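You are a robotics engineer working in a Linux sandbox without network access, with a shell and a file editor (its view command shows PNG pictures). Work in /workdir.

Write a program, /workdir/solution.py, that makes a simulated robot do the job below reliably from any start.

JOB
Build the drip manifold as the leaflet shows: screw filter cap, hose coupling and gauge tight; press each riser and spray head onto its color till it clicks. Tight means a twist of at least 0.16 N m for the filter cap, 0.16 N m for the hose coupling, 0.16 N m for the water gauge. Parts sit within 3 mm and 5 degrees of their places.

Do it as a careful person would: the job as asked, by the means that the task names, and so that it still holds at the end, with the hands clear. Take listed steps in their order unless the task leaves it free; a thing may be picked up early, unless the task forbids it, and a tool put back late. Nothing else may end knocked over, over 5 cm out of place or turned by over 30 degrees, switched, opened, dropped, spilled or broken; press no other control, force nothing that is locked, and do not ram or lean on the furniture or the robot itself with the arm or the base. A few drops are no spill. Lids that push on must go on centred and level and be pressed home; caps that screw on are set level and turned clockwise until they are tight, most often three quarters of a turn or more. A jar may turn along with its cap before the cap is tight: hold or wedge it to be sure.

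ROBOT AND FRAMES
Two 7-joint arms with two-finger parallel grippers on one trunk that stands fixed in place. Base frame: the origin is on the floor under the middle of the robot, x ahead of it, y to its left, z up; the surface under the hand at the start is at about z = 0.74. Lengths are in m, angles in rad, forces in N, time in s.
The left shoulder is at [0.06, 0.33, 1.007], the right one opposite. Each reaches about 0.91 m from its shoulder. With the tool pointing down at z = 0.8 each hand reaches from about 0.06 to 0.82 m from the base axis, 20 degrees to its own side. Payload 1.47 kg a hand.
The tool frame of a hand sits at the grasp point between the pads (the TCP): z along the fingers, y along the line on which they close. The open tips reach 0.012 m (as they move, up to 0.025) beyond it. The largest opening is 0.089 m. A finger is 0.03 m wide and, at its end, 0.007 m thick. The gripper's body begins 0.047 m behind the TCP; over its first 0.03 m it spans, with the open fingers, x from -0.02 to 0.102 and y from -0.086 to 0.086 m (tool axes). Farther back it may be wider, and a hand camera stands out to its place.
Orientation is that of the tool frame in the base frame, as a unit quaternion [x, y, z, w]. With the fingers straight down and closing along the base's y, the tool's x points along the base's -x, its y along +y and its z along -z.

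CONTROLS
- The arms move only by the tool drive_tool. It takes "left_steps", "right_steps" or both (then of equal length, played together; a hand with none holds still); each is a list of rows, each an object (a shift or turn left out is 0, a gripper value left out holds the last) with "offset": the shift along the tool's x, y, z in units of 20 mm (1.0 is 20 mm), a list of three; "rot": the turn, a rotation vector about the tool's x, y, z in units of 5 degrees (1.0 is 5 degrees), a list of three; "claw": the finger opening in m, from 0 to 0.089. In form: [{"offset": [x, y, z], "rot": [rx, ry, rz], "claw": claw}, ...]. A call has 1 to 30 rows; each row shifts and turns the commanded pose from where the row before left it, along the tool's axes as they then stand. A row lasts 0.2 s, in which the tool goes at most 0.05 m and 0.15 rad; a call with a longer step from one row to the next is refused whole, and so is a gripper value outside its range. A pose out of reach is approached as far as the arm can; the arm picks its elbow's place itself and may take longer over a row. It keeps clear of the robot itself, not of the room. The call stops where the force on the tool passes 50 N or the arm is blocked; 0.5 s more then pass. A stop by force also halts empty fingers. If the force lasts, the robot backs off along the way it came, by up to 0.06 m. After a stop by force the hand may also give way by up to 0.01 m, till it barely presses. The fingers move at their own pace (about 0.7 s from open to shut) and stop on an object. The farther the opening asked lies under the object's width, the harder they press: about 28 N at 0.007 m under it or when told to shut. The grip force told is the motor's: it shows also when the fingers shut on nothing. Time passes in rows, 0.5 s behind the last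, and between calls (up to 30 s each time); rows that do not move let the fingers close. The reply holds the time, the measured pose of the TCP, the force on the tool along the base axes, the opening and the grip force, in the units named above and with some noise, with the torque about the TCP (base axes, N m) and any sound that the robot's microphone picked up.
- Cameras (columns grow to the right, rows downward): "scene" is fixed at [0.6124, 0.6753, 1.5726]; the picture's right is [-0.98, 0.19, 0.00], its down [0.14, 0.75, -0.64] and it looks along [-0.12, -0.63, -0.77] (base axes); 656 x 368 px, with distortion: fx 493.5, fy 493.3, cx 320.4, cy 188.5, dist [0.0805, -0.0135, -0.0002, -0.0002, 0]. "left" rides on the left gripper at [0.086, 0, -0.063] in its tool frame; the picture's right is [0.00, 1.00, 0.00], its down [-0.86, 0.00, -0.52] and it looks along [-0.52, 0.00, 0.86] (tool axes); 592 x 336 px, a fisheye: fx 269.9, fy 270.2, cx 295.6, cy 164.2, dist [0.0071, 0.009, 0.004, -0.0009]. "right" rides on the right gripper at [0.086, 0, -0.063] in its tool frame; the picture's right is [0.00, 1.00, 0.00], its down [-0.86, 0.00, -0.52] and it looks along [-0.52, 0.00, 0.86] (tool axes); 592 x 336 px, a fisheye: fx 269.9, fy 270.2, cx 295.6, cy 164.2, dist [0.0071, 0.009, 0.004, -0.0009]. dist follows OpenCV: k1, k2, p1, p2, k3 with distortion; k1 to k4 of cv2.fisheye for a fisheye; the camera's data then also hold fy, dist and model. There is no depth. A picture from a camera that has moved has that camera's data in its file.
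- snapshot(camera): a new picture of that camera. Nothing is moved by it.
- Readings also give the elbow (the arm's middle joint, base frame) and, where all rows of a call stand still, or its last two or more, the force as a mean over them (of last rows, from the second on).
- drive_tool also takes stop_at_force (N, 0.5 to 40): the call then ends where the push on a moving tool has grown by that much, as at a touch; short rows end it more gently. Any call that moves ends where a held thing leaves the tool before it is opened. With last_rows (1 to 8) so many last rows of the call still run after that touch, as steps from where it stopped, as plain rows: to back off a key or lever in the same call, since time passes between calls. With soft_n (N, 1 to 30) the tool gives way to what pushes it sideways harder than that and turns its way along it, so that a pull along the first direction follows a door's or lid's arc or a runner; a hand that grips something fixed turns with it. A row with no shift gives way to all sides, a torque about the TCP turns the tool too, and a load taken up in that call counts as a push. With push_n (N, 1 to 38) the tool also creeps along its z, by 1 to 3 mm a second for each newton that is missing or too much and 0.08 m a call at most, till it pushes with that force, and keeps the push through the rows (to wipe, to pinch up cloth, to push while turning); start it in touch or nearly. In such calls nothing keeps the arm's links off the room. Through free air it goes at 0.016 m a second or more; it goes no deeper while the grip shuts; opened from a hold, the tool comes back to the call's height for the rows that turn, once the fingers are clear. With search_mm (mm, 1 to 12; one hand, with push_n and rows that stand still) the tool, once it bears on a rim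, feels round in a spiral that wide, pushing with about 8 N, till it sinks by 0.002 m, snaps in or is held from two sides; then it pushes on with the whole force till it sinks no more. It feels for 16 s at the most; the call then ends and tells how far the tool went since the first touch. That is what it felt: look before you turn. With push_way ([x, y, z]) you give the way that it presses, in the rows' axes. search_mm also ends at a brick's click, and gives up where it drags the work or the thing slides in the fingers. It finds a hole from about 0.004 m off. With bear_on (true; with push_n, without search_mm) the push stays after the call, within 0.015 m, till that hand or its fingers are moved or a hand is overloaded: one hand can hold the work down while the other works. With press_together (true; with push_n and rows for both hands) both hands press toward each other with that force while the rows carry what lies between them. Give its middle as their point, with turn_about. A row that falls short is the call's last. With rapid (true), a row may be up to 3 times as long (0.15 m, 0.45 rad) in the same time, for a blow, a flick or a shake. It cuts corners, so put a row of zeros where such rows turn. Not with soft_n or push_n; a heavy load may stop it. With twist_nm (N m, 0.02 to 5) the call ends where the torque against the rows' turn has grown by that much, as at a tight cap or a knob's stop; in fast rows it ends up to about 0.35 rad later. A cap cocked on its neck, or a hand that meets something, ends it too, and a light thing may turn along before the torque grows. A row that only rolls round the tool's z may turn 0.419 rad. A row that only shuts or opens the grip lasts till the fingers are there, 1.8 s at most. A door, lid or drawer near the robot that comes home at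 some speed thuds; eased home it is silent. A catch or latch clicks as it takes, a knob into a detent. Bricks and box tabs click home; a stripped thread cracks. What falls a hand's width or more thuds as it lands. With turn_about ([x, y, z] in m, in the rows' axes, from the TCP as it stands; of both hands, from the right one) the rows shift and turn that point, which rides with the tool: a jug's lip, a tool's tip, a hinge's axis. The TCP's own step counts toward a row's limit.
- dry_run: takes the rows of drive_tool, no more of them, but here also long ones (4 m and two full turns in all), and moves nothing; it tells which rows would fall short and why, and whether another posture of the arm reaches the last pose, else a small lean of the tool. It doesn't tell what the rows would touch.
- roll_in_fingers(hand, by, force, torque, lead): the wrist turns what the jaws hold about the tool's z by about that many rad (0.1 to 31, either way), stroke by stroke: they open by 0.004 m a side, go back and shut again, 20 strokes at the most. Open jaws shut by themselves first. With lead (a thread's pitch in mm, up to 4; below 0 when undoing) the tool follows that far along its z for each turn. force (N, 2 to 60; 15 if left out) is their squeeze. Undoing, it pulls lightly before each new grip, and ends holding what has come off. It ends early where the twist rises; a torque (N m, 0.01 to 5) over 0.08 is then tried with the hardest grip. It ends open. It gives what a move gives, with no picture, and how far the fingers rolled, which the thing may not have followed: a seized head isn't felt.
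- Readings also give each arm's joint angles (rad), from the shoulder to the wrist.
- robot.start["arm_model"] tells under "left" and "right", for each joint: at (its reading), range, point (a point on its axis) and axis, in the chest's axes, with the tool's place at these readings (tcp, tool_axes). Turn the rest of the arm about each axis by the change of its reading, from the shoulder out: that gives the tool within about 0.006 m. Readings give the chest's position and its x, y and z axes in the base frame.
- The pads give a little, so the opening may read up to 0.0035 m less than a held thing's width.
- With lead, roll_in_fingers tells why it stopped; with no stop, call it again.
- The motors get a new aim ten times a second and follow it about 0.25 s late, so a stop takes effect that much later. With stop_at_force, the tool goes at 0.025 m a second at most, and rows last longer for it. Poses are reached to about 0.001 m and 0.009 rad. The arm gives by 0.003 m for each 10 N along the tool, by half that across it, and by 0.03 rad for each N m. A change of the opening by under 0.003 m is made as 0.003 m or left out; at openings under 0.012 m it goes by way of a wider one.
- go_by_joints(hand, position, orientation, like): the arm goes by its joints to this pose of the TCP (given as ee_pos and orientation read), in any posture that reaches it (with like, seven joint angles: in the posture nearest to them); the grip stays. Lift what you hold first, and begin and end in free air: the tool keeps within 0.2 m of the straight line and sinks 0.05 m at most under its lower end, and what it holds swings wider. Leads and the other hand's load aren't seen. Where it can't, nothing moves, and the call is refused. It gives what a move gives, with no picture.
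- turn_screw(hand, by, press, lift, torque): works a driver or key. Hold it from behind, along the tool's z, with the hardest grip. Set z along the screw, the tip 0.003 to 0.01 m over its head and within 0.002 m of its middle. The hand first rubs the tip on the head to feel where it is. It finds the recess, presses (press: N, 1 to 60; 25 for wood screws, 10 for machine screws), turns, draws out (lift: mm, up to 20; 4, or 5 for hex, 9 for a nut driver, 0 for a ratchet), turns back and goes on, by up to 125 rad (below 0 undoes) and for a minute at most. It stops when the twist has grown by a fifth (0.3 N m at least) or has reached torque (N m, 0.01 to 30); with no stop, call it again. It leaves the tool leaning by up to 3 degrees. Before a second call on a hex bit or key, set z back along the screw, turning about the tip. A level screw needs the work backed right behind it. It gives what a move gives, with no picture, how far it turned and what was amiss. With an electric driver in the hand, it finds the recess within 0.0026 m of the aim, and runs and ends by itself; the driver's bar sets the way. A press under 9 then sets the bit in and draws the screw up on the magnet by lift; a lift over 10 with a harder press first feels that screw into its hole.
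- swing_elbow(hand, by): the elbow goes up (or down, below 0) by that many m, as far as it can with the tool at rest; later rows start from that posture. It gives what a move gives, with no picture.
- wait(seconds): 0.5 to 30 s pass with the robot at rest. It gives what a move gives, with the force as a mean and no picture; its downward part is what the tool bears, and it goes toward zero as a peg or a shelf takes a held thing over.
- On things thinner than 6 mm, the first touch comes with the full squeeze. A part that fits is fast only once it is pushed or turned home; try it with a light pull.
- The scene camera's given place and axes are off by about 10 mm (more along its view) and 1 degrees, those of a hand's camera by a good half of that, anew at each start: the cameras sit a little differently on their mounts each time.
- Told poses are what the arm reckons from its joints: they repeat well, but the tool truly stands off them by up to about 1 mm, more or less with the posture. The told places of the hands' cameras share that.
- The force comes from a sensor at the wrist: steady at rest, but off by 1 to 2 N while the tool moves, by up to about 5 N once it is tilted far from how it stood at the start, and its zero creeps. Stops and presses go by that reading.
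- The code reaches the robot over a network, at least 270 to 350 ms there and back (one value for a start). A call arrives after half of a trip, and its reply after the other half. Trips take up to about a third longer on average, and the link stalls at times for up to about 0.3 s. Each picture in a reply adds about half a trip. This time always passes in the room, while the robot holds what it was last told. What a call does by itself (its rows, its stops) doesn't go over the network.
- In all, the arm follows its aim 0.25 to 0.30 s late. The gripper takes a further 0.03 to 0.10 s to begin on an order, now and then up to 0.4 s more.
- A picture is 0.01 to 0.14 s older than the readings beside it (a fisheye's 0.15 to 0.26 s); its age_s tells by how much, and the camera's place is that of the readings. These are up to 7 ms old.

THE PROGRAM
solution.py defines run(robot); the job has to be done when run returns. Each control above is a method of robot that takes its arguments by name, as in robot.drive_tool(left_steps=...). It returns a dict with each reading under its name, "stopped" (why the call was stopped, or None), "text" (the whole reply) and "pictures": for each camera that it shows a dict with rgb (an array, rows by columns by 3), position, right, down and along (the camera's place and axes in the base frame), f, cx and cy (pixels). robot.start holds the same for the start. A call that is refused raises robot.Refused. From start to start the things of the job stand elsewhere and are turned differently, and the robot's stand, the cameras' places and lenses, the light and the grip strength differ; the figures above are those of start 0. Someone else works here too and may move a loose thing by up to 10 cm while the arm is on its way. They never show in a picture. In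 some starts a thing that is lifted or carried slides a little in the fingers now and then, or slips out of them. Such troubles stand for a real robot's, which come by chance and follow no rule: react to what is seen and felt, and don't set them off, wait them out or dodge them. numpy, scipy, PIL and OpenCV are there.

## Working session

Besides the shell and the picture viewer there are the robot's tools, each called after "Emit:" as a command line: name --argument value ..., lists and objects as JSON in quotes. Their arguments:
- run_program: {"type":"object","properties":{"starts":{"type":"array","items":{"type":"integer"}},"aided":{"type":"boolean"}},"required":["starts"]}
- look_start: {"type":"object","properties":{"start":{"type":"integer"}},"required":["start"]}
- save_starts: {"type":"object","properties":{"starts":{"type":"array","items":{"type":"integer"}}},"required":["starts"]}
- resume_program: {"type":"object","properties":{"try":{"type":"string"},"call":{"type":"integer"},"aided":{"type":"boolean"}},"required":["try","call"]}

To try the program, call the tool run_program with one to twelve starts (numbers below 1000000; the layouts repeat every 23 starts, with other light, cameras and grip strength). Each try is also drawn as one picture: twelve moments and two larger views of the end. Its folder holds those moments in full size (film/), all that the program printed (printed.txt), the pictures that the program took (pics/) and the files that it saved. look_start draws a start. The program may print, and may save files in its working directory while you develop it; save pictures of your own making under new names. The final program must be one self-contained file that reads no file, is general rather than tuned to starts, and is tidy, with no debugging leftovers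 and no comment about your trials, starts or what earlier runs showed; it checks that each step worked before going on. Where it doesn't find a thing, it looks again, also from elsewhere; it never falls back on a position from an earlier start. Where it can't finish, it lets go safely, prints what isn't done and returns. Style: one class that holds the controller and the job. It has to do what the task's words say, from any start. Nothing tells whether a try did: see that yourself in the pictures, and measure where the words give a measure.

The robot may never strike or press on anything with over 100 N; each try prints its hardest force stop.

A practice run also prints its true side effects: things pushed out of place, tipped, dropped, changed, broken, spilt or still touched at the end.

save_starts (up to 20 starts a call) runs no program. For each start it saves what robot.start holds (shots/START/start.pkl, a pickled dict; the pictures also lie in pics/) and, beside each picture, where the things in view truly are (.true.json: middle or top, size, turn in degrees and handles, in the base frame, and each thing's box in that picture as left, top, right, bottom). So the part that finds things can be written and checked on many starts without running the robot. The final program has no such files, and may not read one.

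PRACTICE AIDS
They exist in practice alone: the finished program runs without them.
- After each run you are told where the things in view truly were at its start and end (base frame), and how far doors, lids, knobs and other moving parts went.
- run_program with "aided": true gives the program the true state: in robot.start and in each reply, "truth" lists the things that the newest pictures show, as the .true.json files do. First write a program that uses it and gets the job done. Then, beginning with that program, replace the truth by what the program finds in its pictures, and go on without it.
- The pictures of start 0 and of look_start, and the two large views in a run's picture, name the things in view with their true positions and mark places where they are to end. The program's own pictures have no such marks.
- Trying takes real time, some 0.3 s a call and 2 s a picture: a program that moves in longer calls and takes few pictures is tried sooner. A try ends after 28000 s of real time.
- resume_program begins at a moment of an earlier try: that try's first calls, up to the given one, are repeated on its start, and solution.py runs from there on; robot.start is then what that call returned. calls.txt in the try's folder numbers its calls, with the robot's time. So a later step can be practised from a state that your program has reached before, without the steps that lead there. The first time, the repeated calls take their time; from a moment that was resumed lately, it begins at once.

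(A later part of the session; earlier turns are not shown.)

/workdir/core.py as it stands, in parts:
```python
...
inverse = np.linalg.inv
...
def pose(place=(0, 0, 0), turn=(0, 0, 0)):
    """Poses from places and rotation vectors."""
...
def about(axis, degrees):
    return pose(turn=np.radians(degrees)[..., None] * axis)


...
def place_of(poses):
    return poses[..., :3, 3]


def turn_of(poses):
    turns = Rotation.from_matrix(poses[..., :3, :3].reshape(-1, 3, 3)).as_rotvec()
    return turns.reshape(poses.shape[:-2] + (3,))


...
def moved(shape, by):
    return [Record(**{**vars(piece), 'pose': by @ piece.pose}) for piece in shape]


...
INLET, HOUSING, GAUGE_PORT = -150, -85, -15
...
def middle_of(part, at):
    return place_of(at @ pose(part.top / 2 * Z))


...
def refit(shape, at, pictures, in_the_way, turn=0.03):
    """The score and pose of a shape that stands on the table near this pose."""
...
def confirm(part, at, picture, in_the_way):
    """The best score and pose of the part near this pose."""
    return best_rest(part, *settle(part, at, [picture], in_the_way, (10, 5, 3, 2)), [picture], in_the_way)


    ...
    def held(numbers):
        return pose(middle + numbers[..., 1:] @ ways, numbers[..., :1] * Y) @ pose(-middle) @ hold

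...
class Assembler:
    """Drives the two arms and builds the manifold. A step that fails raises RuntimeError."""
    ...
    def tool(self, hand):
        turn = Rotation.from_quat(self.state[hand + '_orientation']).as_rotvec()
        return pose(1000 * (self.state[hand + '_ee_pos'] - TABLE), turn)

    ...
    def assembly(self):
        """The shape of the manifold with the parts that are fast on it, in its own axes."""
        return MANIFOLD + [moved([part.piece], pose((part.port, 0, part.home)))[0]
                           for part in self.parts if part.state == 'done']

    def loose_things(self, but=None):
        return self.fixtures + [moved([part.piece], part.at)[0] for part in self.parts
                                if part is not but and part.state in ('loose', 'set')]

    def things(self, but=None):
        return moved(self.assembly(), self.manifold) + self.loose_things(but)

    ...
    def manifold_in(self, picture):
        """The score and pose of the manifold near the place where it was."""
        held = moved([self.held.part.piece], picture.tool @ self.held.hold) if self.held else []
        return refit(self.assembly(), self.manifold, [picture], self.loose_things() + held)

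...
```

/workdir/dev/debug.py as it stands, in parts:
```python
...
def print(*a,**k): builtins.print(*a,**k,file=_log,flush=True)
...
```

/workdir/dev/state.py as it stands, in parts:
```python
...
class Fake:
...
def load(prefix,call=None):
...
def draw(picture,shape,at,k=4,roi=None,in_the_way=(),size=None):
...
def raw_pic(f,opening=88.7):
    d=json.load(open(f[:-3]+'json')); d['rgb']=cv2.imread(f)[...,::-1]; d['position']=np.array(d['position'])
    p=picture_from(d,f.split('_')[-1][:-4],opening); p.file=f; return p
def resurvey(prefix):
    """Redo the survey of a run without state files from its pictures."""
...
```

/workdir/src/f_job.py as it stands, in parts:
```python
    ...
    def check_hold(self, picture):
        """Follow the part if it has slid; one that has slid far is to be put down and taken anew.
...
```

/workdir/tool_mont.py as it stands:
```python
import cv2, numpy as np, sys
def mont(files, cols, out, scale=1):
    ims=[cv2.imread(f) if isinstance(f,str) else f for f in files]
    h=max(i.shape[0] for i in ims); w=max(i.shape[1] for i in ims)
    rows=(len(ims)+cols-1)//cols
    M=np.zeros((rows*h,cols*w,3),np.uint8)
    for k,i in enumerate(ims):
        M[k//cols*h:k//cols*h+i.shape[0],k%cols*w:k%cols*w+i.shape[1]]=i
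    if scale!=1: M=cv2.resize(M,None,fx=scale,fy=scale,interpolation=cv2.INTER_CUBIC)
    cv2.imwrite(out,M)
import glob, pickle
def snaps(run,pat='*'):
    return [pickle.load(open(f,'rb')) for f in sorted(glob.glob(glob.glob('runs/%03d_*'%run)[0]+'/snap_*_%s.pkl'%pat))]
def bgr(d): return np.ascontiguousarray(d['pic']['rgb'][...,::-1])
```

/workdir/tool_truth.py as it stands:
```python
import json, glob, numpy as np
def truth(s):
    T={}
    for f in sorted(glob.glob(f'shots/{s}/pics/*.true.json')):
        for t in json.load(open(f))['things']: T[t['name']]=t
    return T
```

View /workdir/runs/067_start289/film.png

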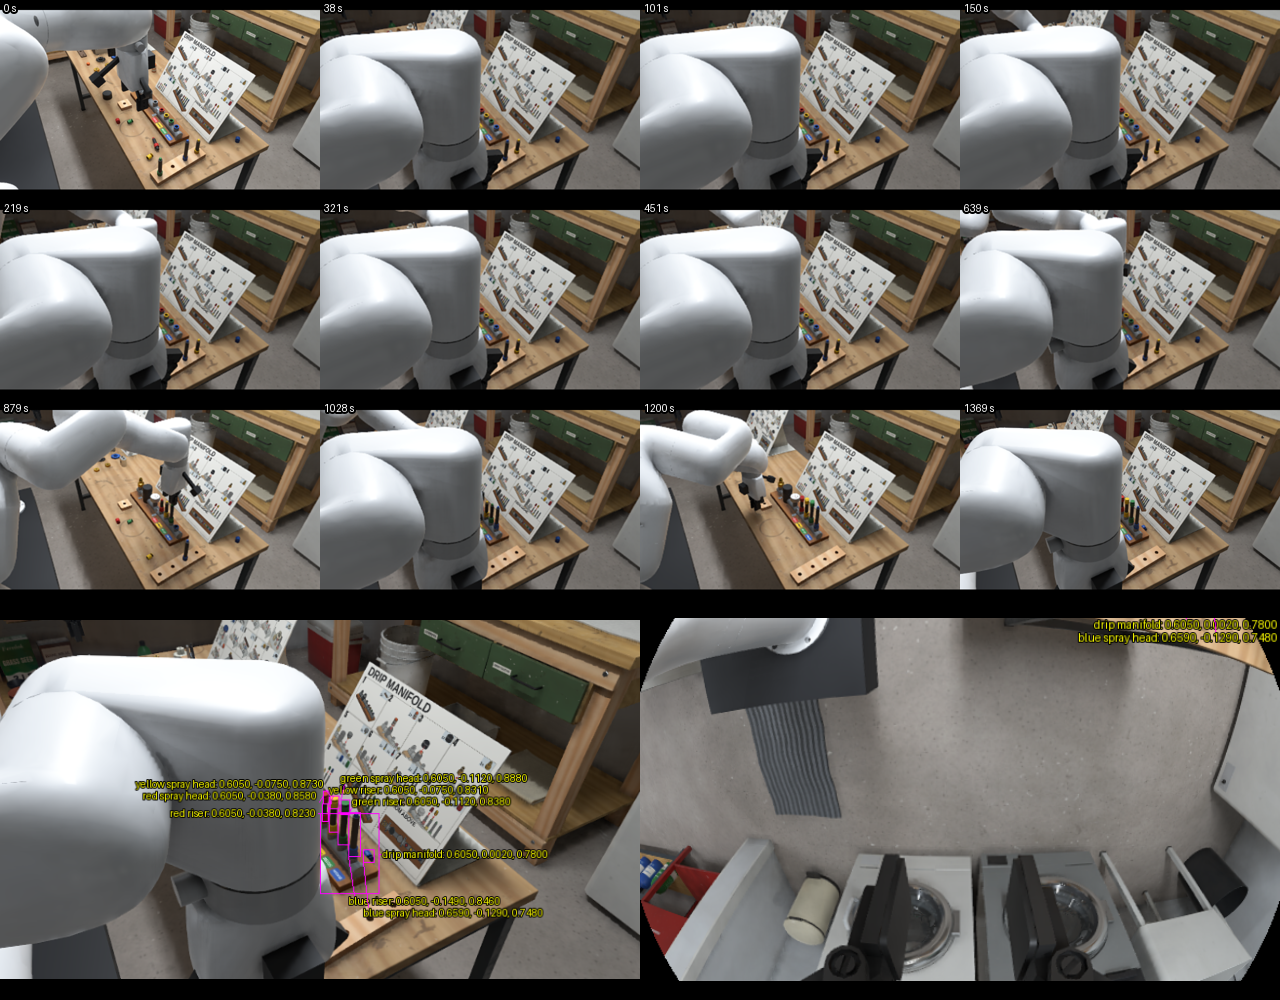

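```bash
cd /workdir && cat > v/t11.py <<'EOF'
exec(open('dev/state.py').read())
A=resurvey('067_start285')
print(place_of(A.manifold),np.degrees(turn_of(A.manifold)), [(_h,place_of(m),np.degrees(turn_of(m))) for _h,m in A.mounts.items()])
pickle.dump({k:v for k,v in vars(A).items() if k not in('robot','pics','find_manifold','tour')},open('v/A285.pkl','wb'))
EOF
./py v/t11.py; cat src/c_vision.py | sed -n 1,275p
```

```text
[701.79  -7.07  -0.17] [ -0.    -0.   -90.51] [('left', array([0.92, 2.37, 2.32]), array([ 0.08,  0.76, -1.53])), ('right', array([ 3.89,  0.05, 12.34]), array([-0.93,  1.37, -1.31]))]

# ---------------------------------------------------------------- pictures and colours

WOOD = np.array([1.2, 1.0, 0.76])
# Mean and spread of warmth, of greenness and of lightness; how greenness goes with warmth.
PAINTS = {
    'unknown': (0, 60, 0, 40, 0.5, 3, 0),
    'wood': (14, 1.8, 0.6, 0.7, 1.05, 0.28, -0.05),
    'pale wood': (11, 2.5, 0.8, 1, 1.42, 0.08, 0),
    'board': (21, 3, -1.5, 0.9, 0.8, 0.3, 0),
    'orange': (33, 9, -5.7, 1.3, 1.05, 0.22, -0.21),
    'red': (37, 8, -17, 2, 0.65, 0.35, -0.39),
    'brass': (32, 8, 4.2, 2.3, 0.55, 0.45, 0),
    'yellow': (32, 8, 9.2, 1.8, 1.05, 0.3, 0.11),
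    'green': (-1, 4.5, 17, 5, 0.5, 0.4, -0.4),
    'blue': (-25, 9, -5.3, 1.3, 0.65, 0.38, 0.07),
    'black': (4, 8, -0.3, 1, -0.05, 0.45, 0),
    'slate': (0, 3.5, 0, 0.8, 0.3, 0.4, 0),
    'grey': (-0.5, 3, 0, 0.7, 0.8, 0.35, 0),
    'dial': (-3, 3, 0, 0.8, 1.1, 0.45, 0),
    'white': (-0.5, 2, 0.1, 0.6, 1.5, 0.17, 0),
}
# Paints that light and shadow turn into each other.
BLENDS = {'dark': ('black', 'slate'), 'gold': ('yellow', 'brass'), 'rust': ('orange', 'red'),
          'bright': ('dial', 'white'), 'steel': ('slate', 'grey', 'dial', 'white')}
PAINT_NUMBER = {name: k for k, name in enumerate([*PAINTS, *BLENDS])}
PAINT_TABLE = np.array(list(PAINTS.values()), np.float32).T


def paint_fits(colours):
    """For each evened colour, how well it passes for each paint, from 0 to 1."""
    red, green, blue = np.moveaxis(colours, -1, 0)[..., None]
    total = red + green + blue + 0.25
    warmth = 100 * (red - blue) / total - PAINT_TABLE[0]
    greenness = 100 * (green - (red + blue) / 2) / total - PAINT_TABLE[2] - PAINT_TABLE[6] * warmth
    lightness = np.log(total + 0.05) - PAINT_TABLE[4]
    spreads = PAINT_TABLE[1:6:2]
    off = (warmth / spreads[0]) ** 2 + (greenness / spreads[1]) ** 2 + (lightness / spreads[2]) ** 2
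    likely = np.exp(-6 * np.log1p(off / 9)) / spreads.prod(0)
    fits = np.minimum(3 * likely / likely.max(-1, keepdims=True), 1)
    fits[..., 0] = 0
    blends = [fits[..., [PAINT_NUMBER[name] for name in blend]].max(-1, keepdims=True) for blend in BLENDS.values()]
    return np.concatenate([fits, *blends], -1)


def picture_from(data, hand):
    """A picture with its lens, the told pose of its camera, and gains that even out the light."""
    rgb = np.ascontiguousarray(data['rgb'])
    pixels = rgb[::4, ::4].reshape(-1, 3).astype(float)
    ratios = pixels / (pixels[:, 1:2] + 1)
    wood = pixels[(np.abs(ratios - WOOD) < 0.12).all(1) & (pixels[:, 1] > 70) & (pixels[:, 0] < 252)]
    if len(wood) < 100:
        wood = 180 * WOOD[None]
    gains = WOOD / np.median(wood / wood[:, 1:2], 0) / np.percentile(wood[:, 1], 60)
    turn = Rotation.from_matrix(np.transpose([data['right'], data['down'], data['along']]))
    told = pose(1000 * (data['position'] - TABLE), turn.as_rotvec())
    return Record(rgb=rgb, gains=gains.astype(np.float32), hand=hand, told=told, bend=[float(k) for k in data['dist']],
                  focal=np.array([data['f'], data['fy']]), middle=np.array([data['cx'], data['cy']]))


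def bending(picture, angle):
    square, (a, b, c, d) = angle * angle, picture.bend
    return 1 + square * (a + square * (b + square * (c + square * d)))


def project(picture, points):
    """Where points, given in the camera's axes, fall in a fisheye picture."""
    off = np.hypot(points[..., 0], points[..., 1]) + 1e-9
    angle = np.minimum(np.arctan2(off, points[..., 2]), 1.5)
    return points[..., :2] * (angle * bending(picture, angle) / off)[..., None] * picture.focal + picture.middle


def rays_through(picture, pixels):
    """The directions, in the camera's axes, that these pixels look along."""
    flat = (pixels - picture.middle) / picture.focal
    angle = bent = length(flat)
    for _ in range(3):
        angle = bent / bending(picture, angle)
    return np.concatenate([unit(flat) * np.sin(angle)[..., None], np.cos(angle)[..., None]], -1)


def in_view(picture, pixels, border=2):
    size = np.array(picture.rgb.shape[1::-1])
    inside = ((pixels > border) & (pixels < size - 1 - border)).all(-1)
    return inside & (length(pixels - picture.middle) < 295 - border)


def colours_at(picture, pixels):
    """The evened colours at a two-dimensional array of pixel positions."""
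    return cv2.remap(picture.rgb, pixels.astype(np.float32), None, cv2.INTER_LINEAR) * picture.gains


def finger_shape(opening):
    """Boxes that cover the fingers, to tell what they hide."""
    inner, tip, shape = opening / 2, fingertip(opening), []
    for at in about(Z, (0, 180)):
        shape += [box((-16, inner + 0.7, tip - 12), (16, inner + 9, tip + 1.5), at=at),
                  box((-16, inner + 0.7, tip - 45), (16, inner + 17, tip - 8), at=at),
                  box((-17, inner - 8, -80), (17, inner + 40, tip - 38), at=at)]
    return shape


# ---------------------------------------------------------------- matching shapes with pictures

def hits_on(piece, start, ways):
    """How far rays go, in the piece's own axes, till they meet each of its faces."""
    if piece.profile is None:
        walls = (piece.bounds[:, None] - start) / ways
        near, far = walls.min(0).max(1), walls.max(0).min(1)
        return np.where((near < far) & (near > 0), near, np.inf)[:, None]
    (low, radius), (rise, swell) = piece.profile[:-1].T, (piece.profile[1:] - piece.profile[:-1]).T
    rise = np.where(rise == 0, 0.02, rise)
    width, growth = radius + swell / rise * (start[2] - low), swell / rise * ways[:, 2:]
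    a = ways[:, :1] ** 2 + ways[:, 1:2] ** 2 - growth ** 2
    b = ways[:, :2] @ start[:2, None] - width * growth
    square = b ** 2 - a * (start[:2] @ start[:2] - width ** 2)
    root = np.sqrt(np.maximum(square, 0))
    both = np.array([-b - root, -b + root]) / a
    share = (start[2] + both * ways[:, 2:] - low) / rise
    return np.where((square > 0) & (share >= 0) & (share <= 1) & (both > 0), both, np.inf).min(0)


def cast(shape, eye, ways):
    """For rays from the eye, the distance to the nearest face of the shape, and its paint."""
    nearest, paint = np.full(len(ways), np.inf), np.zeros(len(ways), int)
    middles = np.array([piece.pose[:3] @ piece.middle for piece in shape]) - eye
    room = length(middles) ** 2 - np.array([piece.size for piece in shape]) ** 2
    passing = middles @ ways.T > np.where(room > 0, np.sqrt(np.abs(room)), -np.inf)[:, None]
    for k in np.flatnonzero(passing.any(1)):
        piece, rays = shape[k], np.flatnonzero(passing[k])
        turn = piece.pose[:3, :3]
        hits = hits_on(piece, (eye - place_of(piece.pose)) @ turn, ways[rays] @ turn + 1e-12)
        distance, faces = hits.min(1), np.array([PAINT_NUMBER[name] for name in piece.paints])[hits.argmin(1)]
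        closer = distance < nearest[rays]
        nearest[rays[closer]], paint[rays[closer]] = distance[closer], faces[closer]
    return nearest, paint


def free_sight(picture, ways, in_the_way):
    """How far the camera sees along these directions of its own, past the fingers and other things."""
    return cast([*picture.fingers, *in_the_way], place_of(picture.camera), ways @ picture.camera[:3, :3].T)[0]


def edges_of(piece, eye):
    """Points and directions along every line of the piece that may show as an edge."""
    if piece.profile is None:
        corners = grid(*piece.bounds.T)
        lines = [(corners[k], corners[k + bit]) for k in range(8) for bit in (1, 2, 4) if not k & bit]
        points, ways, spacing = [], [], 12
    else:
        x, y, height = apply(inverse(piece.pose), eye[None])[0]
        facing, away = np.arctan2(y, x), np.hypot(x, y) + 1e-9
        lines, points, ways, spacing = [], [], [], 2.5
        for level, radius in piece.profile[piece.profile[:, 1] > 0]:
            angles = np.linspace(0, 2 * np.pi, int(min(2.4 * radius + 4, 44)), endpoint=False)
            out = np.stack([np.cos(angles), np.sin(angles), 0 * angles], 1)
            points.append(radius * out + level * Z)
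            ways.append(out[:, [1, 0, 2]] * (-1, 1, 0))
        for (low, radius), (high, top) in zip(piece.profile, piece.profile[1:]):
            cosine = (radius + (top - radius) / (high - low + 1e-9) * (height - low)) / away
            if high > low and abs(cosine) < 1:
                for angle in facing + np.arccos(cosine) * np.array([-1, 1]):
                    out = np.array([np.cos(angle), np.sin(angle), 0])
                    lines.append((radius * out + low * Z, top * out + high * Z))
    for begin, end in lines:
        count = int(min(length(end - begin) / spacing + 0.5, 20))
        points.append(begin + (np.arange(count)[:, None] + 0.5) / max(count, 1) * (end - begin))
        ways.append(np.repeat([end - begin], count, 0))
    return apply(piece.pose, np.vstack(points)), np.vstack(ways) @ piece.pose[:3, :3].T


def outline(shape, seen_at, picture, in_the_way=(), border=6):
    """The edges between paints that a shape shows when it stands at this pose before the camera."""
    eye = place_of(inverse(seen_at))
    points, ways = map(np.vstack, zip(*(edges_of(piece, eye) for piece in shape)))
    pixels = project(picture, apply(seen_at, points))
    keep = in_view(picture, pixels, border)
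    points, ways, pixels = points[keep], ways[keep], pixels[keep]
    aside = 0.3 * unit(np.cross(ways, points - eye))
    depths, paints = (np.reshape(answer, (2, -1)) for answer in cast(
        shape, eye, unit(np.vstack([points - aside, points + aside]) - eye)))
    distance = length(points - eye)
    keep = (paints[0] != paints[1]) & (np.abs(depths.min(0) - distance) < 4)
    keep[keep] = free_sight(picture, unit(apply(seen_at, points[keep])), in_the_way) > distance[keep]
    points, pixels, paints = points[keep], pixels[keep], paints[:, keep]
    along = unit(project(picture, apply(seen_at, points + 0.3 * unit(ways[keep]))) - pixels)
    normals = along[:, ::-1] * (1, -1)
    beside = project(picture, apply(seen_at, points + aside[keep])) - pixels
    normals *= np.sign((normals * beside).sum(1))[:, None]
    change = np.subtract(*np.eye(len(PAINT_NUMBER))[paints[::-1]]) / np.maximum((paints > 0).sum(0), 1)[:, None]
    return Record(points=points, pixels=pixels, normals=normals, change=change)


def search_edges(picture, edges, reach):
    """How far along its normal each edge is found, and how well the colours there bear it out."""
    steps = np.arange(-2 * reach - 3, 2 * reach + 4) / 2
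    colours = colours_at(picture, edges.pixels[:, None] + steps[:, None] * edges.normals[:, None])
    side = np.einsum('nms,ns->nm', paint_fits(colours), edges.change)
    support = np.maximum(side[:, 6:] - side[:, :-6], 0)
    slope = length(colours[:, 2:] - colours[:, :-2])
    best = (support * slope[:, 2:-2] * np.exp(-(steps[3:-3] / reach) ** 2)).argmax(1)
    rows = np.arange(len(best))
    before, peak, after = (slope[rows, best + k] for k in (1, 2, 3))
    fine = np.clip((after - before) / np.maximum(2 * peak - before - after, 1e-3) / 4, -0.5, 0.5)
    return steps[best + 3] + fine, support[rows, best]


def align(shape, pictures, seen_at, spread, reaches=(4, 2, 2), in_the_way=()):
    """Fit numbers, expected within the spread round zero, so that the shape matches the pictures.

    seen_at(numbers, picture) is the shape's pose before that picture's camera. Returns the numbers
    and a score from 0 to 1: the share of the shape's edges that the pictures show in place.
    """
    spread = np.asarray(spread, float)
    numbers, score = np.zeros(len(spread)), 0.0
    for reach in reaches:
        effects, misses, weights = [], [], []
        for picture in pictures:
            poses = seen_at(numbers + np.vstack([0 * spread, 0.01 * np.diag(spread)]), picture)
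            edges = outline(shape, poses[0], picture, in_the_way, reach + 2)
            if len(edges.points) >= 8:
                shifts = project(picture, apply(poses[1:], edges.points)) - edges.pixels
                effects.append(100 * (shifts * edges.normals).sum(2).T)
                miss, weight = search_edges(picture, edges, reach)
                misses.append(miss)
                weights.append(weight)
        if not effects:
            return numbers, 0.0
        effect, miss, weight = map(np.concatenate, (effects, misses, weights))
        left = miss
        for scale in np.geomspace(reach, max(reach / 5, 0.5), 5):
            trust = effect.T * weight / (1 + (left / scale) ** 2)
            step = np.linalg.solve(trust @ effect + np.eye(len(spread)), trust @ miss - numbers / spread)
            left = miss - effect @ step
        numbers = numbers + step * spread
        score = (weight * np.exp(-(left / 1.5) ** 2)).sum() / (len(weight) + 5)
    return numbers, score


def patch(piece, at, picture, in_the_way):
    """For pixels round the piece: their colours, the paints due there, which hit it and which are hidden."""
    seen_at = inverse(picture.camera) @ at
    corners = project(picture, apply(seen_at, convex_bits(piece).reshape(-1, 3)))
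    low, high = corners.min(0), corners.max(0)
    border, step = 0.25 * (high - low).min(), max(1, np.sqrt(np.prod(high - low) / 700))
    pixels = grid(*(np.arange(a - border, b + border, step) for a, b in zip(low, high)))
    pixels = np.vstack([pixels[in_view(picture, pixels)], picture.middle])
    ways = rays_through(picture, pixels)
    distance, paints = cast(moved([piece], seen_at), np.zeros(3), ways)
    hidden = free_sight(picture, ways, in_the_way) < distance
    return colours_at(picture, pixels[None])[0], paints, np.isfinite(distance), hidden


def likeness(piece, paint, at, pictures, in_the_way=()):
    """From 0 to 1, how well the piece at this pose covers the patch of its paint in the pictures."""
    shared, either = 0.0, 5.0
    for picture in pictures:
        colours, paints, hit, hidden = patch(piece, at, picture, in_the_way)
        fits = paint_fits(colours)
        shared += fits[np.arange(len(paints)), paints][~hidden].sum()
        either += (np.where(hit, paints > 0, fits[:, PAINT_NUMBER[paint]])[~hidden].sum()
                   + 0.25 * (paints[hidden] > 0).sum())
    return shared / either


def shade_match(piece, at, pictures, in_the_way=()):
    """From -1 to 1, how well the dark places in the pictures go with the piece's dark faces."""
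    pairs = [np.zeros((2, 1))]
    for picture in pictures:
        colours, paints, hit, hidden = patch(piece, at, picture, in_the_way)
        pair = np.array([paints != PAINT_NUMBER['dark'], np.log(colours.sum(1) + 0.1)])[:, hit & ~hidden]
        if pair.size:
            pairs.append(pair - pair.mean(1, keepdims=True))
    due, seen = np.hstack(pairs)
    return due @ seen / np.sqrt((due @ due + 1) * (seen @ seen + 1e-3))
```

```bash
cd /workdir && cat > v/t12.py <<'EOF'
exec(open('dev/state.py').read())
A=Assembler(Fake(pickle.load(open(f'shots/{285%23}/start.pkl','rb')))); vars(A).update(pickle.load(open('v/A285.pkl','rb')))
run='runs/067_start285/pics/'
for k in ('filter screen','filter cap'): A.P[k].state='done'
def pic(n,op,hand='left'):
    p=raw_pic(run+f'{n}_{hand}.png',op); p.camera=p.told@A.mounts[hand]; return p
part=A.P['hose coupling']
# manifold from the overhead pictures after the failure
P=[pic(n,40) for n in (192,196,199)]
M=pose((697,3,0))@about(Z,-89)
for i in range(2): s,M=refit(A.assembly(),M,P,A.loose_things())
print('late',s,place_of(M),np.degrees(turn_of(M)))
at=part.at
for n in (163,166):
    p=pic(n,41); s,at=confirm(part,at,p,A.things(part)); print(n,s,middle_of(part,at),at[:3,2])
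p=pic(169,30); hold=inverse(p.tool)@at
A.held=Record(part=part,hand='left',hold=hold,direct=True,width=30); part.state='held'
ims=[draw(p,[part.piece],at,size=400)]
print('hold',middle_of(part,hold),hold[:3,2])
A.manifold=M
for n in (176,178,181):
    p=pic(n,30); A.check_hold(p); s,m=A.manifold_in(p)
    foot=p.tool@A.held.hold
    print(n,'hold',middle_of(part,A.held.hold),A.held.hold[:3,2],'man',round(s,2),place_of(m),np.degrees(turn_of(m))[2],'foot in port (fit)',place_of(inverse(m)@foot)-(INLET,0,0),'(late)',place_of(inverse(M)@foot)-(INLET,0,0),foot[:3,2])
    ims+=[draw(p,[part.piece],foot,size=400),draw(p,A.assembly(),m,roi=((INLET,0,60),70),size=400,in_the_way=moved([part.piece],foot))]
p=pic(189,39); ims.append(draw(p,A.assembly(),M,roi=((INLET,0,60),70),size=400))
cv2.imwrite('v/o.png',np.vstack([np.hstack(ims[:4]),np.hstack(ims[4:])]))
EOF
./py v/t12.py
```

```text
late 0.5294000303459511 [703.86  -6.8    0.01] [ -0.    -0.   -90.14]
163 0.7152670907880595 [622.32 322.03  13.1 ] [-0.92 -0.31 -0.24]
166 0.713736877651731 [622.24 322.61  13.1 ] [-0.92 -0.3  -0.24]
hold [10.77 -0.35 14.79] [ 1.    0.   -0.09]
176 hold [10.77 -0.58 14.79] [ 1.    0.   -0.09] man 0.46 [699.98 -10.8    0.01] -91.0837479174865 foot in port (fit) [-4.86  0.4  98.3 ] (late) [-0.82 -0.9  98.31] [-0.  0.  1.]
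178 hold [10.77 -0.64 14.79] [ 1.    0.   -0.09] man 0.44 [700.15 -10.56   0.01] -90.86614541238575 foot in port (fit) [ 0.51  0.24 76.82] (late) [ 4.29 -1.56 76.83] [-0.  0.  1.]
181 hold [10.77 -0.58 14.79] [ 1.    0.   -0.09] man 0.42 [700.43 -11.07   0.02] -90.83751167062248 foot in port (fit) [ 0.31  0.72 71.8 ] (late) [ 4.61 -0.87 71.8 ] [-0.   -0.01  1.  ]
```

View /workdir/v/o.png

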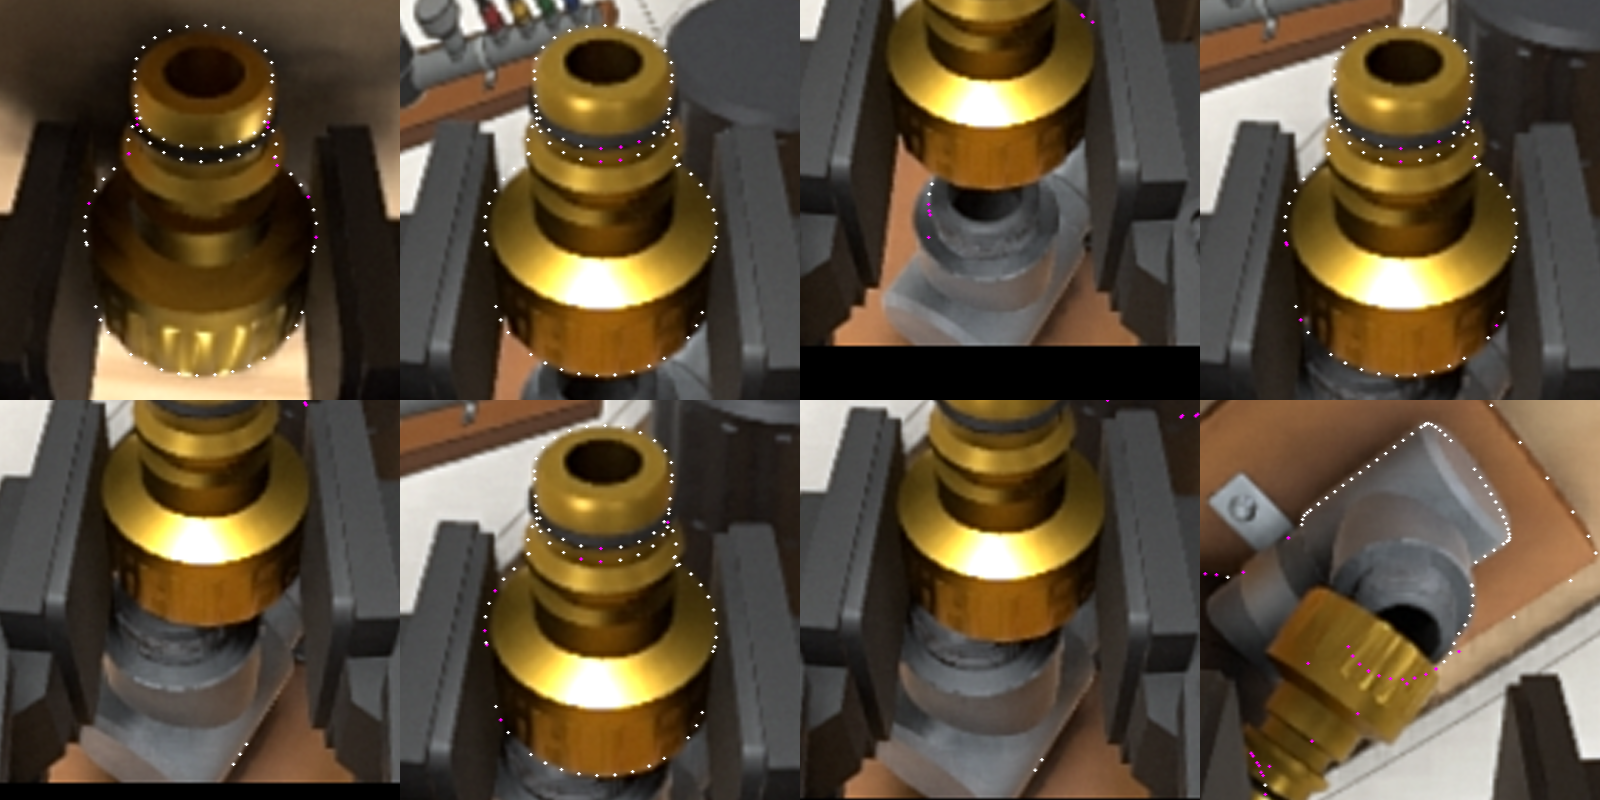

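```bash
cd /workdir && grep -h "Setback" runs/05[5-9]*/printed.txt runs/06[0-57]*/printed.txt | sed 's/red \|yellow \|green \|blue //' | sort | uniq -c | sort -rn | head -30; grep -l "not on its port" runs/*/printed.txt runs/*/log.txt | tr '\n' ' '; for r in $(ls -d runs/*/ | cut -c6-8 | sort -u); do echo -n "$r:$(ls runs/${r}_*/log.txt 2>/dev/null | wc -l)/$(grep -l 'TRUE man' runs/${r}_*/log.txt 2>/dev/null | wc -l)/$(ls -d runs/${r}_* | wc -l) "; done
```

```text
     50 Setback: the riser is nowhere to be seen.
     38 Setback: the spray head is nowhere to be seen.
     20 Setback: the manifold is not where it was.
     14 Setback: there is no room to grasp the spray head.
      9 Setback: the hose coupling is nowhere to be seen.
      8 Setback: the water gauge is not where it was.
      7 Setback: the filter screen is not where it was.
      6 Setback: the hose coupling is not on its port.
      5 Setback: the spray head slipped from the fingers.
      5 Setback: the spray head is not where it was.
      5 Setback: the riser slipped from the fingers.
      5 Setback: the riser is not where it was.
      5 Setback: the hose coupling slipped from the fingers.
      5 Setback: the hose coupling is not where it was.
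      3 Setback: the fingers missed the riser.
      3 Setback: the filter cap is not where it was.
      2 Setback: there is no room to grasp the hose coupling.
      2 Setback: the spray head is not on its port.
      1 Setback: the water gauge slipped from the fingers.
      1 Setback: the spray head does not go onto its port.
      1 Setback: the riser does not go onto its port.
      1 Setback: the right hand did not arrive (None).
      1 Setback: the hose coupling does not go onto its port.
      1 Setback: the fingers met something beside the riser.
runs/020_start13/printed.txt runs/022_start51/printed.txt runs/030_start32/printed.txt runs/030_start37/printed.txt runs/033_start26/printed.txt runs/033_start30/printed.txt runs/033_start48/printed.txt runs/052_start213/printed.txt runs/058_start248/printed.txt runs/058_start250/printed.txt runs/063_start273/printed.txt runs/063_start277/printed.txt runs/067_start285/printed.txt runs/067_start287/printed.txt runs/067_start289/printed.txt runs/020_start13/log.txt runs/022_start51/log.txt runs/030_start32/log.txt runs/030_start37/log.txt runs/033_start26/log.txt runs/033_start30/log.txt runs/033_start45/log.txt runs/033_start48/log.txt runs/041_start64/log.txt runs/041_start65/log.txt runs/041_start73/log.txt runs/042_start66/log.txt runs/042_start70/log.txt runs/042_start76/log.txt runs/042_start77/log.txt runs/045_start76/log.txt runs/055_start213/log.txt runs/055_start218/log.txt runs/056_start213/log.txt runs/056_start218/log.txt runs/066_start0/log.txt runs/066_start15/log.txt 003:0/0/1 004:0/0/1 005:0/0/1 006:1/0/1 007:1/0/1 008:1/0/1 009:1/0/1 010:1/0/1 011:1/0/1 012:3/0/3 013:2/0/2 014:2/0/2 015:6/0/6 016:1/0/1 017:1/1/1 018:1/0/1 019:1/1/1 020:1/1/1 021:4/4/4 022:6/6/6 023:1/1/1 024:1/1/1 025:6/6/6 026:1/1/1 027:10/10/10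 028:2/2/2 029:10/10/10 030:11/11/11 031:6/6/6 032:1/1/1 033:11/11/11 034:0/0/1 035:0/0/1 036:0/0/1 037:0/0/1 038:0/0/1 039:12/12/12 040:1/1/1 041:10/10/10 042:8/8/8 043:1/1/1 044:1/1/1 045:1/1/1 046:1/1/1 047:0/0/12 048:1/1/1 049:0/0/1 050:4/4/4 051:4/4/4 052:0/0/12 053:0/0/1 054:0/0/1 055:4/4/4 056:2/2/2 057:0/0/12 058:0/0/11 059:3/3/3 060:3/3/3 061:2/2/2 062:0/0/12 063:0/0/12 064:6/6/6 065:0/0/1 066:8/8/8 067:0/0/12 
```

Emit:
save_starts --starts '[285,287,289]'

```text
shots/285: start.pkl, pics/000_scene.true.json, pics/000_right.true.json, pics/000_left.true.json
shots/287: start.pkl, pics/000_scene.true.json, pics/000_right.true.json, pics/000_left.true.json
shots/289: start.pkl, pics/000_scene.true.json, pics/000_right.true.json, pics/000_left.true.json
```

```bash
cd /workdir; grep "not on its port" runs/05[278]*/printed.txt runs/06[237]*/printed.txt; python3 - <<'EOF'
import json
for s in (285,287,289):
    T=json.load(open(f'/workdir/shots/{s}/pics/000_scene.true.json'))
    T=T if isinstance(T,list) else T.get('things',T)
    print([t for t in T if t['name']=='drip manifold'])
EOF
grep -n -A22 "== hose coupling held" runs/064_*/log.txt | cut -c1-230 | head -60
```

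```text
runs/052_start213/printed.txt:Setback: the green spray head is not on its port.
runs/058_start248/printed.txt:Setback: the hose coupling is not on its port.
runs/058_start250/printed.txt:Setback: the blue spray head is not on its port.
runs/063_start273/printed.txt:Setback: the hose coupling is not on its port.
runs/063_start277/printed.txt:Setback: the hose coupling is not on its port.
runs/067_start285/printed.txt:Setback: the hose coupling is not on its port.
runs/067_start285/printed.txt:Setback: the hose coupling is not on its port.
runs/067_start287/printed.txt:Setback: the hose coupling is not on its port.
runs/067_start289/printed.txt:Setback: the blue spray head is not on its port.
[{'name': 'drip manifold', 'centre': [0.702, -0.006, 0.78], 'size': [0.36, 0.09, 0.08], 'yaw': -92.0, 'tilt': 0, 'foot_top_z': [0.74, 0.82], 'box': [190, 140, 362, 244]}]
[{'name': 'drip manifold', 'centre': [0.67, -0.012, 0.78], 'size': [0.36, 0.09, 0.08], 'yaw': -135.0, 'tilt': 0, 'foot_top_z': [0.74, 0.82], 'box': [187, 156, 301, 253]}]
[{'name': 'drip manifold', 'centre': [0.605, 0.001, 0.78], 'size': [0.36, 0.09, 0.08], 'yaw': -90.0, 'tilt': 0, 'foot_top_z': [0.74, 0.82], 'box': [267, 160, 388, 280]}]
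```

```bash
cd /workdir && cat v/findb.py; cat tool_truth.py; grep -n -A22 "== hose coupling held" runs/039_*/log.txt | cut -c1-210 | head -48
```

```text
import sys
exec(open('dev/state.py').read().replace("'core.py'",repr(sys.argv[1])))
tag=os.path.basename(sys.argv[1])[:-3]; k,n=int(sys.argv[2]),int(sys.argv[3]); os.makedirs('v/F',exist_ok=True)
for f in sorted(glob.glob('v/L/*.pkl'))[k::n]:
    name=f[4:-4]; out=f'v/F/{tag}_{name}.pkl'; R=pickle.load(open(f,'rb'))
    if os.path.exists(out) or 'all' not in R: continue
    s=int(name.split('start')[1])%23; T=truth(s)
    A=Assembler(Fake(pickle.load(open(f'shots/{s}/start.pkl','rb'))))
    F=[f for f in sorted(glob.glob('runs/'+name+'/pics/*.png'),key=lambda f:int(f.split('/')[-1].split('_')[0])) if 'scene' not in f]
    P=[raw_pic(f) for f in F[:16]]; A.manifold,A.mounts=R['all'][0],R['all_mounts']
    A.prepare(P); A.fixtures=leaflets(P,A.manifold); A.prepare(P,A.things()); A.table=table_and_clutter(P,A.things())[0]
    res={}; _s=search; t0=time.process_time()
    def search(*a,**kw):
        r=_s(*a,**kw); sc.append(r[0]); return r
    for part in A.parts:
        sc=[]; A.spot(part,P); t=T.get(part.name)
        res[part.name]=(max(sc),None if part.at is None else middle_of(part,part.at),None if part.at is None else part.at[:3,2],t and 1000*(np.array(t['centre'])-TABLE))
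    search=_s; pickle.dump((res,time.process_time()-t0),open(out,'wb'))
import json, glob, numpy as np
def truth(s):
    T={}
    for f in sorted(glob.glob(f'shots/{s}/pics/*.true.json')):
        for t in json.load(open(f))['things']: T[t['name']]=t
    return T
runs/039_start12/log.txt:167:== hose coupling held call 137 t 253.6 cpu 23
runs/039_start12/log.txt-168-139 l 27  t 260.3 [631.3 198.5 112.7] F [-1.   0.3 -1.2] T [-0.12 -0.02  0.15] w 29.9 q [ 0.18  0.86 -0.48  1.61  1.52  1.74 -2.46] 
runs/039_start12/log.txt-169-140 snapshot left TRUE man [629.  31.] -90.0 TRUE part [631. 181. 117.] 89.0 1
runs/039_start12/log.txt-170-      hold [0.72 0.55 0.64 0.26] [ 0.   -0.29  0.  ] -0.0  true-old [-0.03 -0.26  1.51] tilt 0 1
runs/039_start12/log.txt-171-      refit 0.57 [-0.75  1.06  0.    0.49] at [629.64  31.97] -90.05
runs/039_start12/log.txt-172-141 l 4 {'stop_at_force': 4} t 262.6 [629.5 197.6  93.4] F [-1.   0.3 -1.3] T [-0.11 -0.01  0.15] w 29.9 q -2.494 
runs/039_start12/log.txt-173-142 snapshot left TRUE man [629.  31.] -90.0 TRUE part [629. 180.  97.] 89.0 0
runs/039_start12/log.txt-174-      hold [0.72 0.29 0.61 0.3 ] [0.   0.21 0.  ] -0.0  true-old [-1.17  0.38  1.43] tilt 0 0
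runs/039_start12/log.txt-175-      refit 0.52 [ 1.   -0.14  0.    0.03] at [629.5   30.97] -90.02
runs/039_start12/log.txt-176-143 l 2 {'stop_at_force': 4} t 264.4 [629.7 197.6  91.6] F [-1.   0.2 -1.4] T [-0.12 -0.02  0.15] w 29.9 q -2.496 
runs/039_start12/log.txt-177-144 l 6 {'push_n': 3.6} t 266.4 [629.2 197.8  87. ] F [-0.2  0.1  2.1] T [-0.2  -0.12  0.13] w 29.5 q -2.505 
runs/039_start12/log.txt-178-      foot [ 0.51 -0.58 -0.86] tilt 0.3
runs/039_start12/log.txt-179-145 snapshot left TRUE man [629.  31.] -90.0 TRUE part [629. 181.  91.] 85.0 0
runs/039_start12/log.txt-180-      refit 0.50 [ 0.38 -0.25  0.    0.14] at [629.25  30.59] -89.88
runs/039_start12/log.txt-181-146 l 1  t 268.1 [628.4 198.   85.2] F [-1.   0.2 -0.6] T [-0.11 -0.02  0.15] w 35.6 q -2.51 
runs/039_start12/log.txt-182-147 l 4  t 269.8 [628.8 198.2 140.1] F [-1.   0.3 -0.9] T [-0.16 -0.02  0.15] w 35.6 q -2.435 
runs/039_start12/log.txt-183-== hose coupling set call 147 t 269.8 cpu 24
runs/039_start12/log.txt-184-   stroke left slant 0 angle 5.24 [ 0.91  0.67 -0.83  1.65  0.55  1.07  2.53]
runs/039_start12/log.txt-185-149 l 30  t 277.2 [604.5 187.7 170.7] F [ 0.  -0.1  0. ] T [0.   0.01 0.  ] w 35.6 q [ 0.9   0.74 -1.07  1.54  0.89  1.51  1.26] 
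runs/039_start12/log.txt-186-150 l 13  t 280.6 [629.3 180.2 122.4] F [-0.1  0.1 -0.1] T [-0.02  0.01  0.  ] w 35.6 q [ 1.14  1.   -1.29  1.59  0.98  1.32  2.33] 
runs/039_start12/log.txt-187-151 l 1  t 282.1 [629.3 180.3 122.4] F [-0.2  0.1  0. ] T [-0.02  0.    0.02] w 38.9 q 2.325 
runs/039_start12/log.txt-188-152 snapshot left TRUE man [629.  31.] -90.0 TRUE part [629. 181.  91.] 85.0 0
runs/039_start12/log.txt-189-      refit 0.55 [-0.06 -1.8   0.01 -0.42] at [627.69  31.04] -90.44
--
runs/039_start26/log.txt:170:== hose coupling held call 140 t 269.6 cpu 23
runs/039_start26/log.txt-171-142 l 30  t 277.2 [585.7 121.7 141.1] F [ 2.9 -2.7  1.4] T [ 0.41  0.16 -0.48] w 30.0 q [ 0.49  0.67 -0.6   1.72  1.33  1.59 -1.58] 
runs/039_start26/log.txt-172-143 l 9  t 279.8 [604.1 123.9 113.2] F [ 3.5 -3.1  2.1] T [ 0.46  0.02 -0.67] w 30.0 q [ 0.27  0.92 -0.46  1.48  1.45  1.83 -2.45] 
runs/039_start26/log.txt-173-144 snapshot left TRUE man [598. -43.] -90.0 TRUE part [599. 108. 117.] 75.0 0
runs/039_start26/log.txt-174-      hold [0.71 0.57 0.67 0.3 ] [0.   0.44 0.  ] -0.0  true-old [-0.22  0.4   0.47] tilt 0 0
runs/039_start26/log.txt-175-      refit 0.61 [ 0.7  -0.09  0.    0.01] at [598.26 -43.2 ] -89.95
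runs/039_start26/log.txt-176-145 l 4 {'stop_at_force': 4} t 282.3 [603.  122.4  94. ] F [ 3.6 -2.9  2.3] T [ 0.47  0.02 -0.67] w 30.0 q -2.487 
runs/039_start26/log.txt-177-146 snapshot left TRUE man [598. -43.] -90.0 TRUE part [598. 106.  97.] 75.0 1
runs/039_start26/log.txt-178-      hold [0.69 0.48 0.64 0.31] [0.   0.04 0.  ] -0.0  true-old [-1.2  -0.38  0.93] tilt 0 1
runs/039_start26/log.txt-179-      refit 0.57 [ 0.11 -0.15  0.   -0.01] at [598.11 -43.3 ] -89.96
runs/039_start26/log.txt-180-147 l 2 {'stop_at_force': 4} t 284.2 [602.9 122.4  92.6] F [ 3.5 -2.7  2. ] T [ 0.43  0.02 -0.64] w 30.0 q -2.475 
runs/039_start26/log.txt-181-148 l 6 {'push_n': 7.0} t 286.2 [603.1 123.   87.3] F [ 2.8 -2.1  5.4] T [ 0.48  0.05 -0.69] w 28.9 q -2.482 
runs/039_start26/log.txt-182-      foot [-0.28  0.11 -0.73] tilt 0.1
runs/039_start26/log.txt-183-149 snapshot left TRUE man [600. -43.] -89.0 TRUE part [599. 107.  91.] 88.0 0
runs/039_start26/log.txt-184-      refit 0.53 [0.4  2.22 0.   0.59] at [600.33 -43.7 ] -89.37
runs/039_start26/log.txt-185-150 l 1  t 288.1 [603.2 123.1  86.2] F [ 3.6 -2.7  2.7] T [ 0.42  0.02 -0.66] w 36.5 q -2.484 
runs/039_start26/log.txt-186-151 l 4  t 289.8 [603.6 123.1 140.7] F [ 3.5 -2.8  2.8] T [ 0.44  0.02 -0.64] w 36.5 q -2.414 
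runs/039_start26/log.txt-187-== hose coupling set call 151 t 289.8 cpu 23
runs/039_start26/log.txt-188-   stroke left slant 0 angle 5.24 [ 1.07  0.65 -0.84  1.68  0.55  1.06  2.67]
runs/039_start26/log.txt-189-153 l 30  t 297.2 [576.1 114.8 170.1] F [ 0.8 -1.3  0.5] T [ 0.17  0.11 -0.09] w 36.5 q [ 1.02  0.75 -1.07  1.52  0.91  1.55  1.18] 
runs/039_start26/log.txt-190-154 l 15  t 301.1 [597.9 106.1 121.8] F [ 0.4  0.1 -0.2] T [-0.03  0.07  0.  ] w 36.5 q [ 1.31  1.01 -1.32  1.63  1.01  1.33  2.44] 
runs/039_start26/log.txt-191-155 l 1  t 302.7 [597.9 106.1 121.9] F [ 0.4  0.1 -0.2] T [-0.02  0.08  0.  ] w 39.2 q 2.442 
runs/039_start26/log.txt-192-156 snapshot left TRUE man [600. -43.] -89.0 TRUE part [599. 107.  91.] 89.0 0
--
```

```bash
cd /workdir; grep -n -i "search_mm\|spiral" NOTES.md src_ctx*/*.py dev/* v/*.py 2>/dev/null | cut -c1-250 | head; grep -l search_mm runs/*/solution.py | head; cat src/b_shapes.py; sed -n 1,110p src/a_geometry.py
```

```text
NOTES.md:18: push_n+soft_n=1 keeps side force ~1N, riser slid 9mm at <10N then snapped (the 22N barrier before was a jam from 1mm offset; sockets really at 40,77,114,151). AFTER plain push_n THE COMMANDED POSE STAYS ~25mm DEEP (not reset); search_mm 
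runs/010_start13/solution.py
runs/011_start13/solution.py

# ---------------------------------------------------------------- the things of the job

def lathe(*corners, at=np.eye(4)):
    """A turned piece: corners (height, radius, paint of the face that follows) about its z."""
    profile = np.array([corner[:2] for corner in corners], float)
    middle = (profile[:, 0].min() + profile[:, 0].max()) / 2
    return Record(pose=at, profile=profile, paints=[corner[2] for corner in corners[:-1]],
                  middle=np.array([0, 0, middle, 1]), size=length(profile - (middle, 0)).max())


def box(low, high, paint='unknown', at=np.eye(4)):
    bounds = np.array([low, high], float)
    return Record(pose=at, profile=None, bounds=bounds, paints=[paint],
                  middle=np.append(bounds.mean(0), 1), size=length(bounds[1] - bounds[0]) / 2)


def moved(shape, by):
    return [Record(**{**vars(piece), 'pose': by @ piece.pose}) for piece in shape]


def convex_bits(piece):
    """The corners of convex bodies that make up the piece."""
    if piece.profile is None:
        across, along, up = piece.bounds.T
        levels = np.linspace(*up, int((up[1] - up[0]) / 8) + 2)
        rings = np.array([grid(across, along, (level,)) for level in levels])
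    else:
        circle = about(Z, np.arange(0, 360, 22.5))[:, :3, 0]
        rings = piece.profile[:, None, 1:] * circle + piece.profile[:, None, :1] * Z
    return apply(piece.pose, np.concatenate([rings[:-1], rings[1:]], 1))


# ---------------------------------------------------------------- the height map

CELL = 2.0
MAP_CORNER = np.array([100.0, -700.0])
MAP_SIZE = (500, 700)


def cells_of(points):
    cells = np.rint((points[..., :2] - MAP_CORNER) / CELL).astype(int)
    return np.clip(cells[..., 0], 0, MAP_SIZE[0] - 1), np.clip(cells[..., 1], 0, MAP_SIZE[1] - 1)


def heights_of(shape):
    """The shape seen from above, as the height of its top in every cell of the map."""
    heights = np.zeros(MAP_SIZE, np.int16)
    bits = [bit for piece in shape for bit in convex_bits(piece)]
    for bit in sorted(bits, key=lambda bit: bit[:, 2].max()):
        hull = cv2.convexHull(np.stack(cells_of(bit)[::-1], 1).astype(np.int32))
        cv2.fillConvexPoly(heights, hull, int(round(bit[:, 2].max())))
    return heights


def widened(heights):
    """Copies of the map with everything on it grown by some margins."""
    maps = {0: heights}
    for k in range(1, 41):
        heights = cv2.dilate(heights, cv2.getStructuringElement(
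            cv2.MORPH_CROSS if k % 2 else cv2.MORPH_RECT, (3, 3)))
        if k * CELL in (2, 6, 16, 56, 80):
            maps[k * CELL] = heights
    return maps


def tightened(maps):
    """The maps with less room to spare."""
    return {**maps, 2: maps[0], 6: maps[2]}


def intrusion(maps, points, margin, on_table=False):
    """How deep the deepest of each set of points lies within the margin round things."""
    heights = maps[margin][cells_of(points)]
    floor = heights + (margin * (heights > 0) if on_table else margin)
    return np.maximum(floor - points[..., 2], 0).max(-1)


def nearness(maps, points, least, liked, on_table=False):
    """A cost that grows as points come nearer to things than is liked, and is inf within the least margin."""
    cost = np.minimum(intrusion(maps, points, liked, on_table) / (liked - least), 1.5)
    return np.where(intrusion(maps, points, least, on_table) > 0, np.inf, cost)
"""Build the drip manifold with two arms and their hand cameras.

Lengths are in mm, along the robot's base axes, with z = 0 on the table top. Poses are 4 x 4
matrices, often stacked. A part's own z is its axis, starting at the end that goes on first.
"""
from types import SimpleNamespace as Record

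import cv2
import numpy as np
from scipy.spatial.transform import Rotation

HANDS = ('left', 'right')
TABLE = np.array([0.0, 0.0, 0.74])
X, Y, Z = np.eye(3)
inverse = np.linalg.inv


# ---------------------------------------------------------------- geometry

def pose(place=(0, 0, 0), turn=(0, 0, 0)):
    """Poses from places and rotation vectors."""
    place, turn = np.broadcast_arrays(np.asarray(place, float), np.asarray(turn, float))
    result = np.tile(np.eye(4), place.shape[:-1] + (1, 1))
    turned = Rotation.from_rotvec(turn.reshape(-1, 3).copy()).as_matrix()
    result[..., :3, :3] = turned.reshape(place.shape + (3,))
    result[..., :3, 3] = place
    return result


def about(axis, degrees):
    return pose(turn=np.radians(degrees)[..., None] * axis)


def raised(poses, by):
    return pose(np.asarray(by, float)[..., None] * Z) @ poses


def apply(poses, points):
    return points @ np.swapaxes(poses[..., :3, :3], -1, -2) + poses[..., None, :3, 3]


def place_of(poses):
    return poses[..., :3, 3]


def turn_of(poses):
    turns = Rotation.from_matrix(poses[..., :3, :3].reshape(-1, 3, 3)).as_rotvec()
    return turns.reshape(poses.shape[:-2] + (3,))


def length(vectors):
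    return np.sqrt(np.einsum('...i,...i', vectors, vectors))


def unit(vectors):
    return vectors / (length(vectors)[..., None] + 1e-12)


def grid(*axes):
    """Every combination of the given values, one in each row."""
    return np.stack(np.meshgrid(*axes, indexing='ij'), -1).reshape(-1, len(axes)).astype(float)


def gap(one, other):
    """The distance between two poses, and the angle between them in degrees."""
    move = inverse(one) @ other
    return length(place_of(move)), np.degrees(length(turn_of(move)))


def stood_on(at, place):
    """The pose moved to the place and set upright by the shortest turn."""
    axis = at[:3, 2]
    return pose(place, unit(np.cross(axis, Z)) * np.arccos(min(axis[2], 1))) @ pose(-place_of(at)) @ at


def headed_like(at, other):
    """The pose moved to the other's place and turned about the vertical till its z has the same heading."""
    (x, y), (u, v) = at[:2, 2], other[:2, 2]
    return pose(place_of(other), np.arctan2(x * v - y * u, x * u + y * v + 1e-6) * Z) @ pose(-place_of(at)) @ at


def divided(poses, step=45.0, angle=0.135):
    """The same path with its steps cut short enough, each a straight line and an even turn."""
    path = [poses[0]]
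    for begin, end in zip(poses, poses[1:]):
        move = inverse(begin) @ end
        shift, turn = place_of(move), turn_of(move)
        count = int(np.ceil(max(length(shift) / step, length(turn) / angle, 1e-6)))
        shares = np.arange(1, count + 1)[:, None] / count
        path.extend(begin @ pose(shares * shift, shares * turn))


def rows_along(path):
    """The rows of drive_tool that lead through these poses."""
    moves = inverse(path[:-1]) @ path[1:]
    return [{'offset': (shift / 20).tolist(), 'rot': (np.degrees(turn) / 5).tolist()}
            for shift, turn in zip(place_of(moves), turn_of(moves))]


# ---------------------------------------------------------------- the arm and its hand

POINTING_DOWN = about(Y, 180)
CAMERA = pose((86, 0, -62.8)) @ about(Y, -31.17) @ about(Z, 90)
OPEN = 89.0


def arm_from(start, hand):
    """The arm's joints as twists, from the model that the robot gives."""
    model = start['arm_model'][hand]
```

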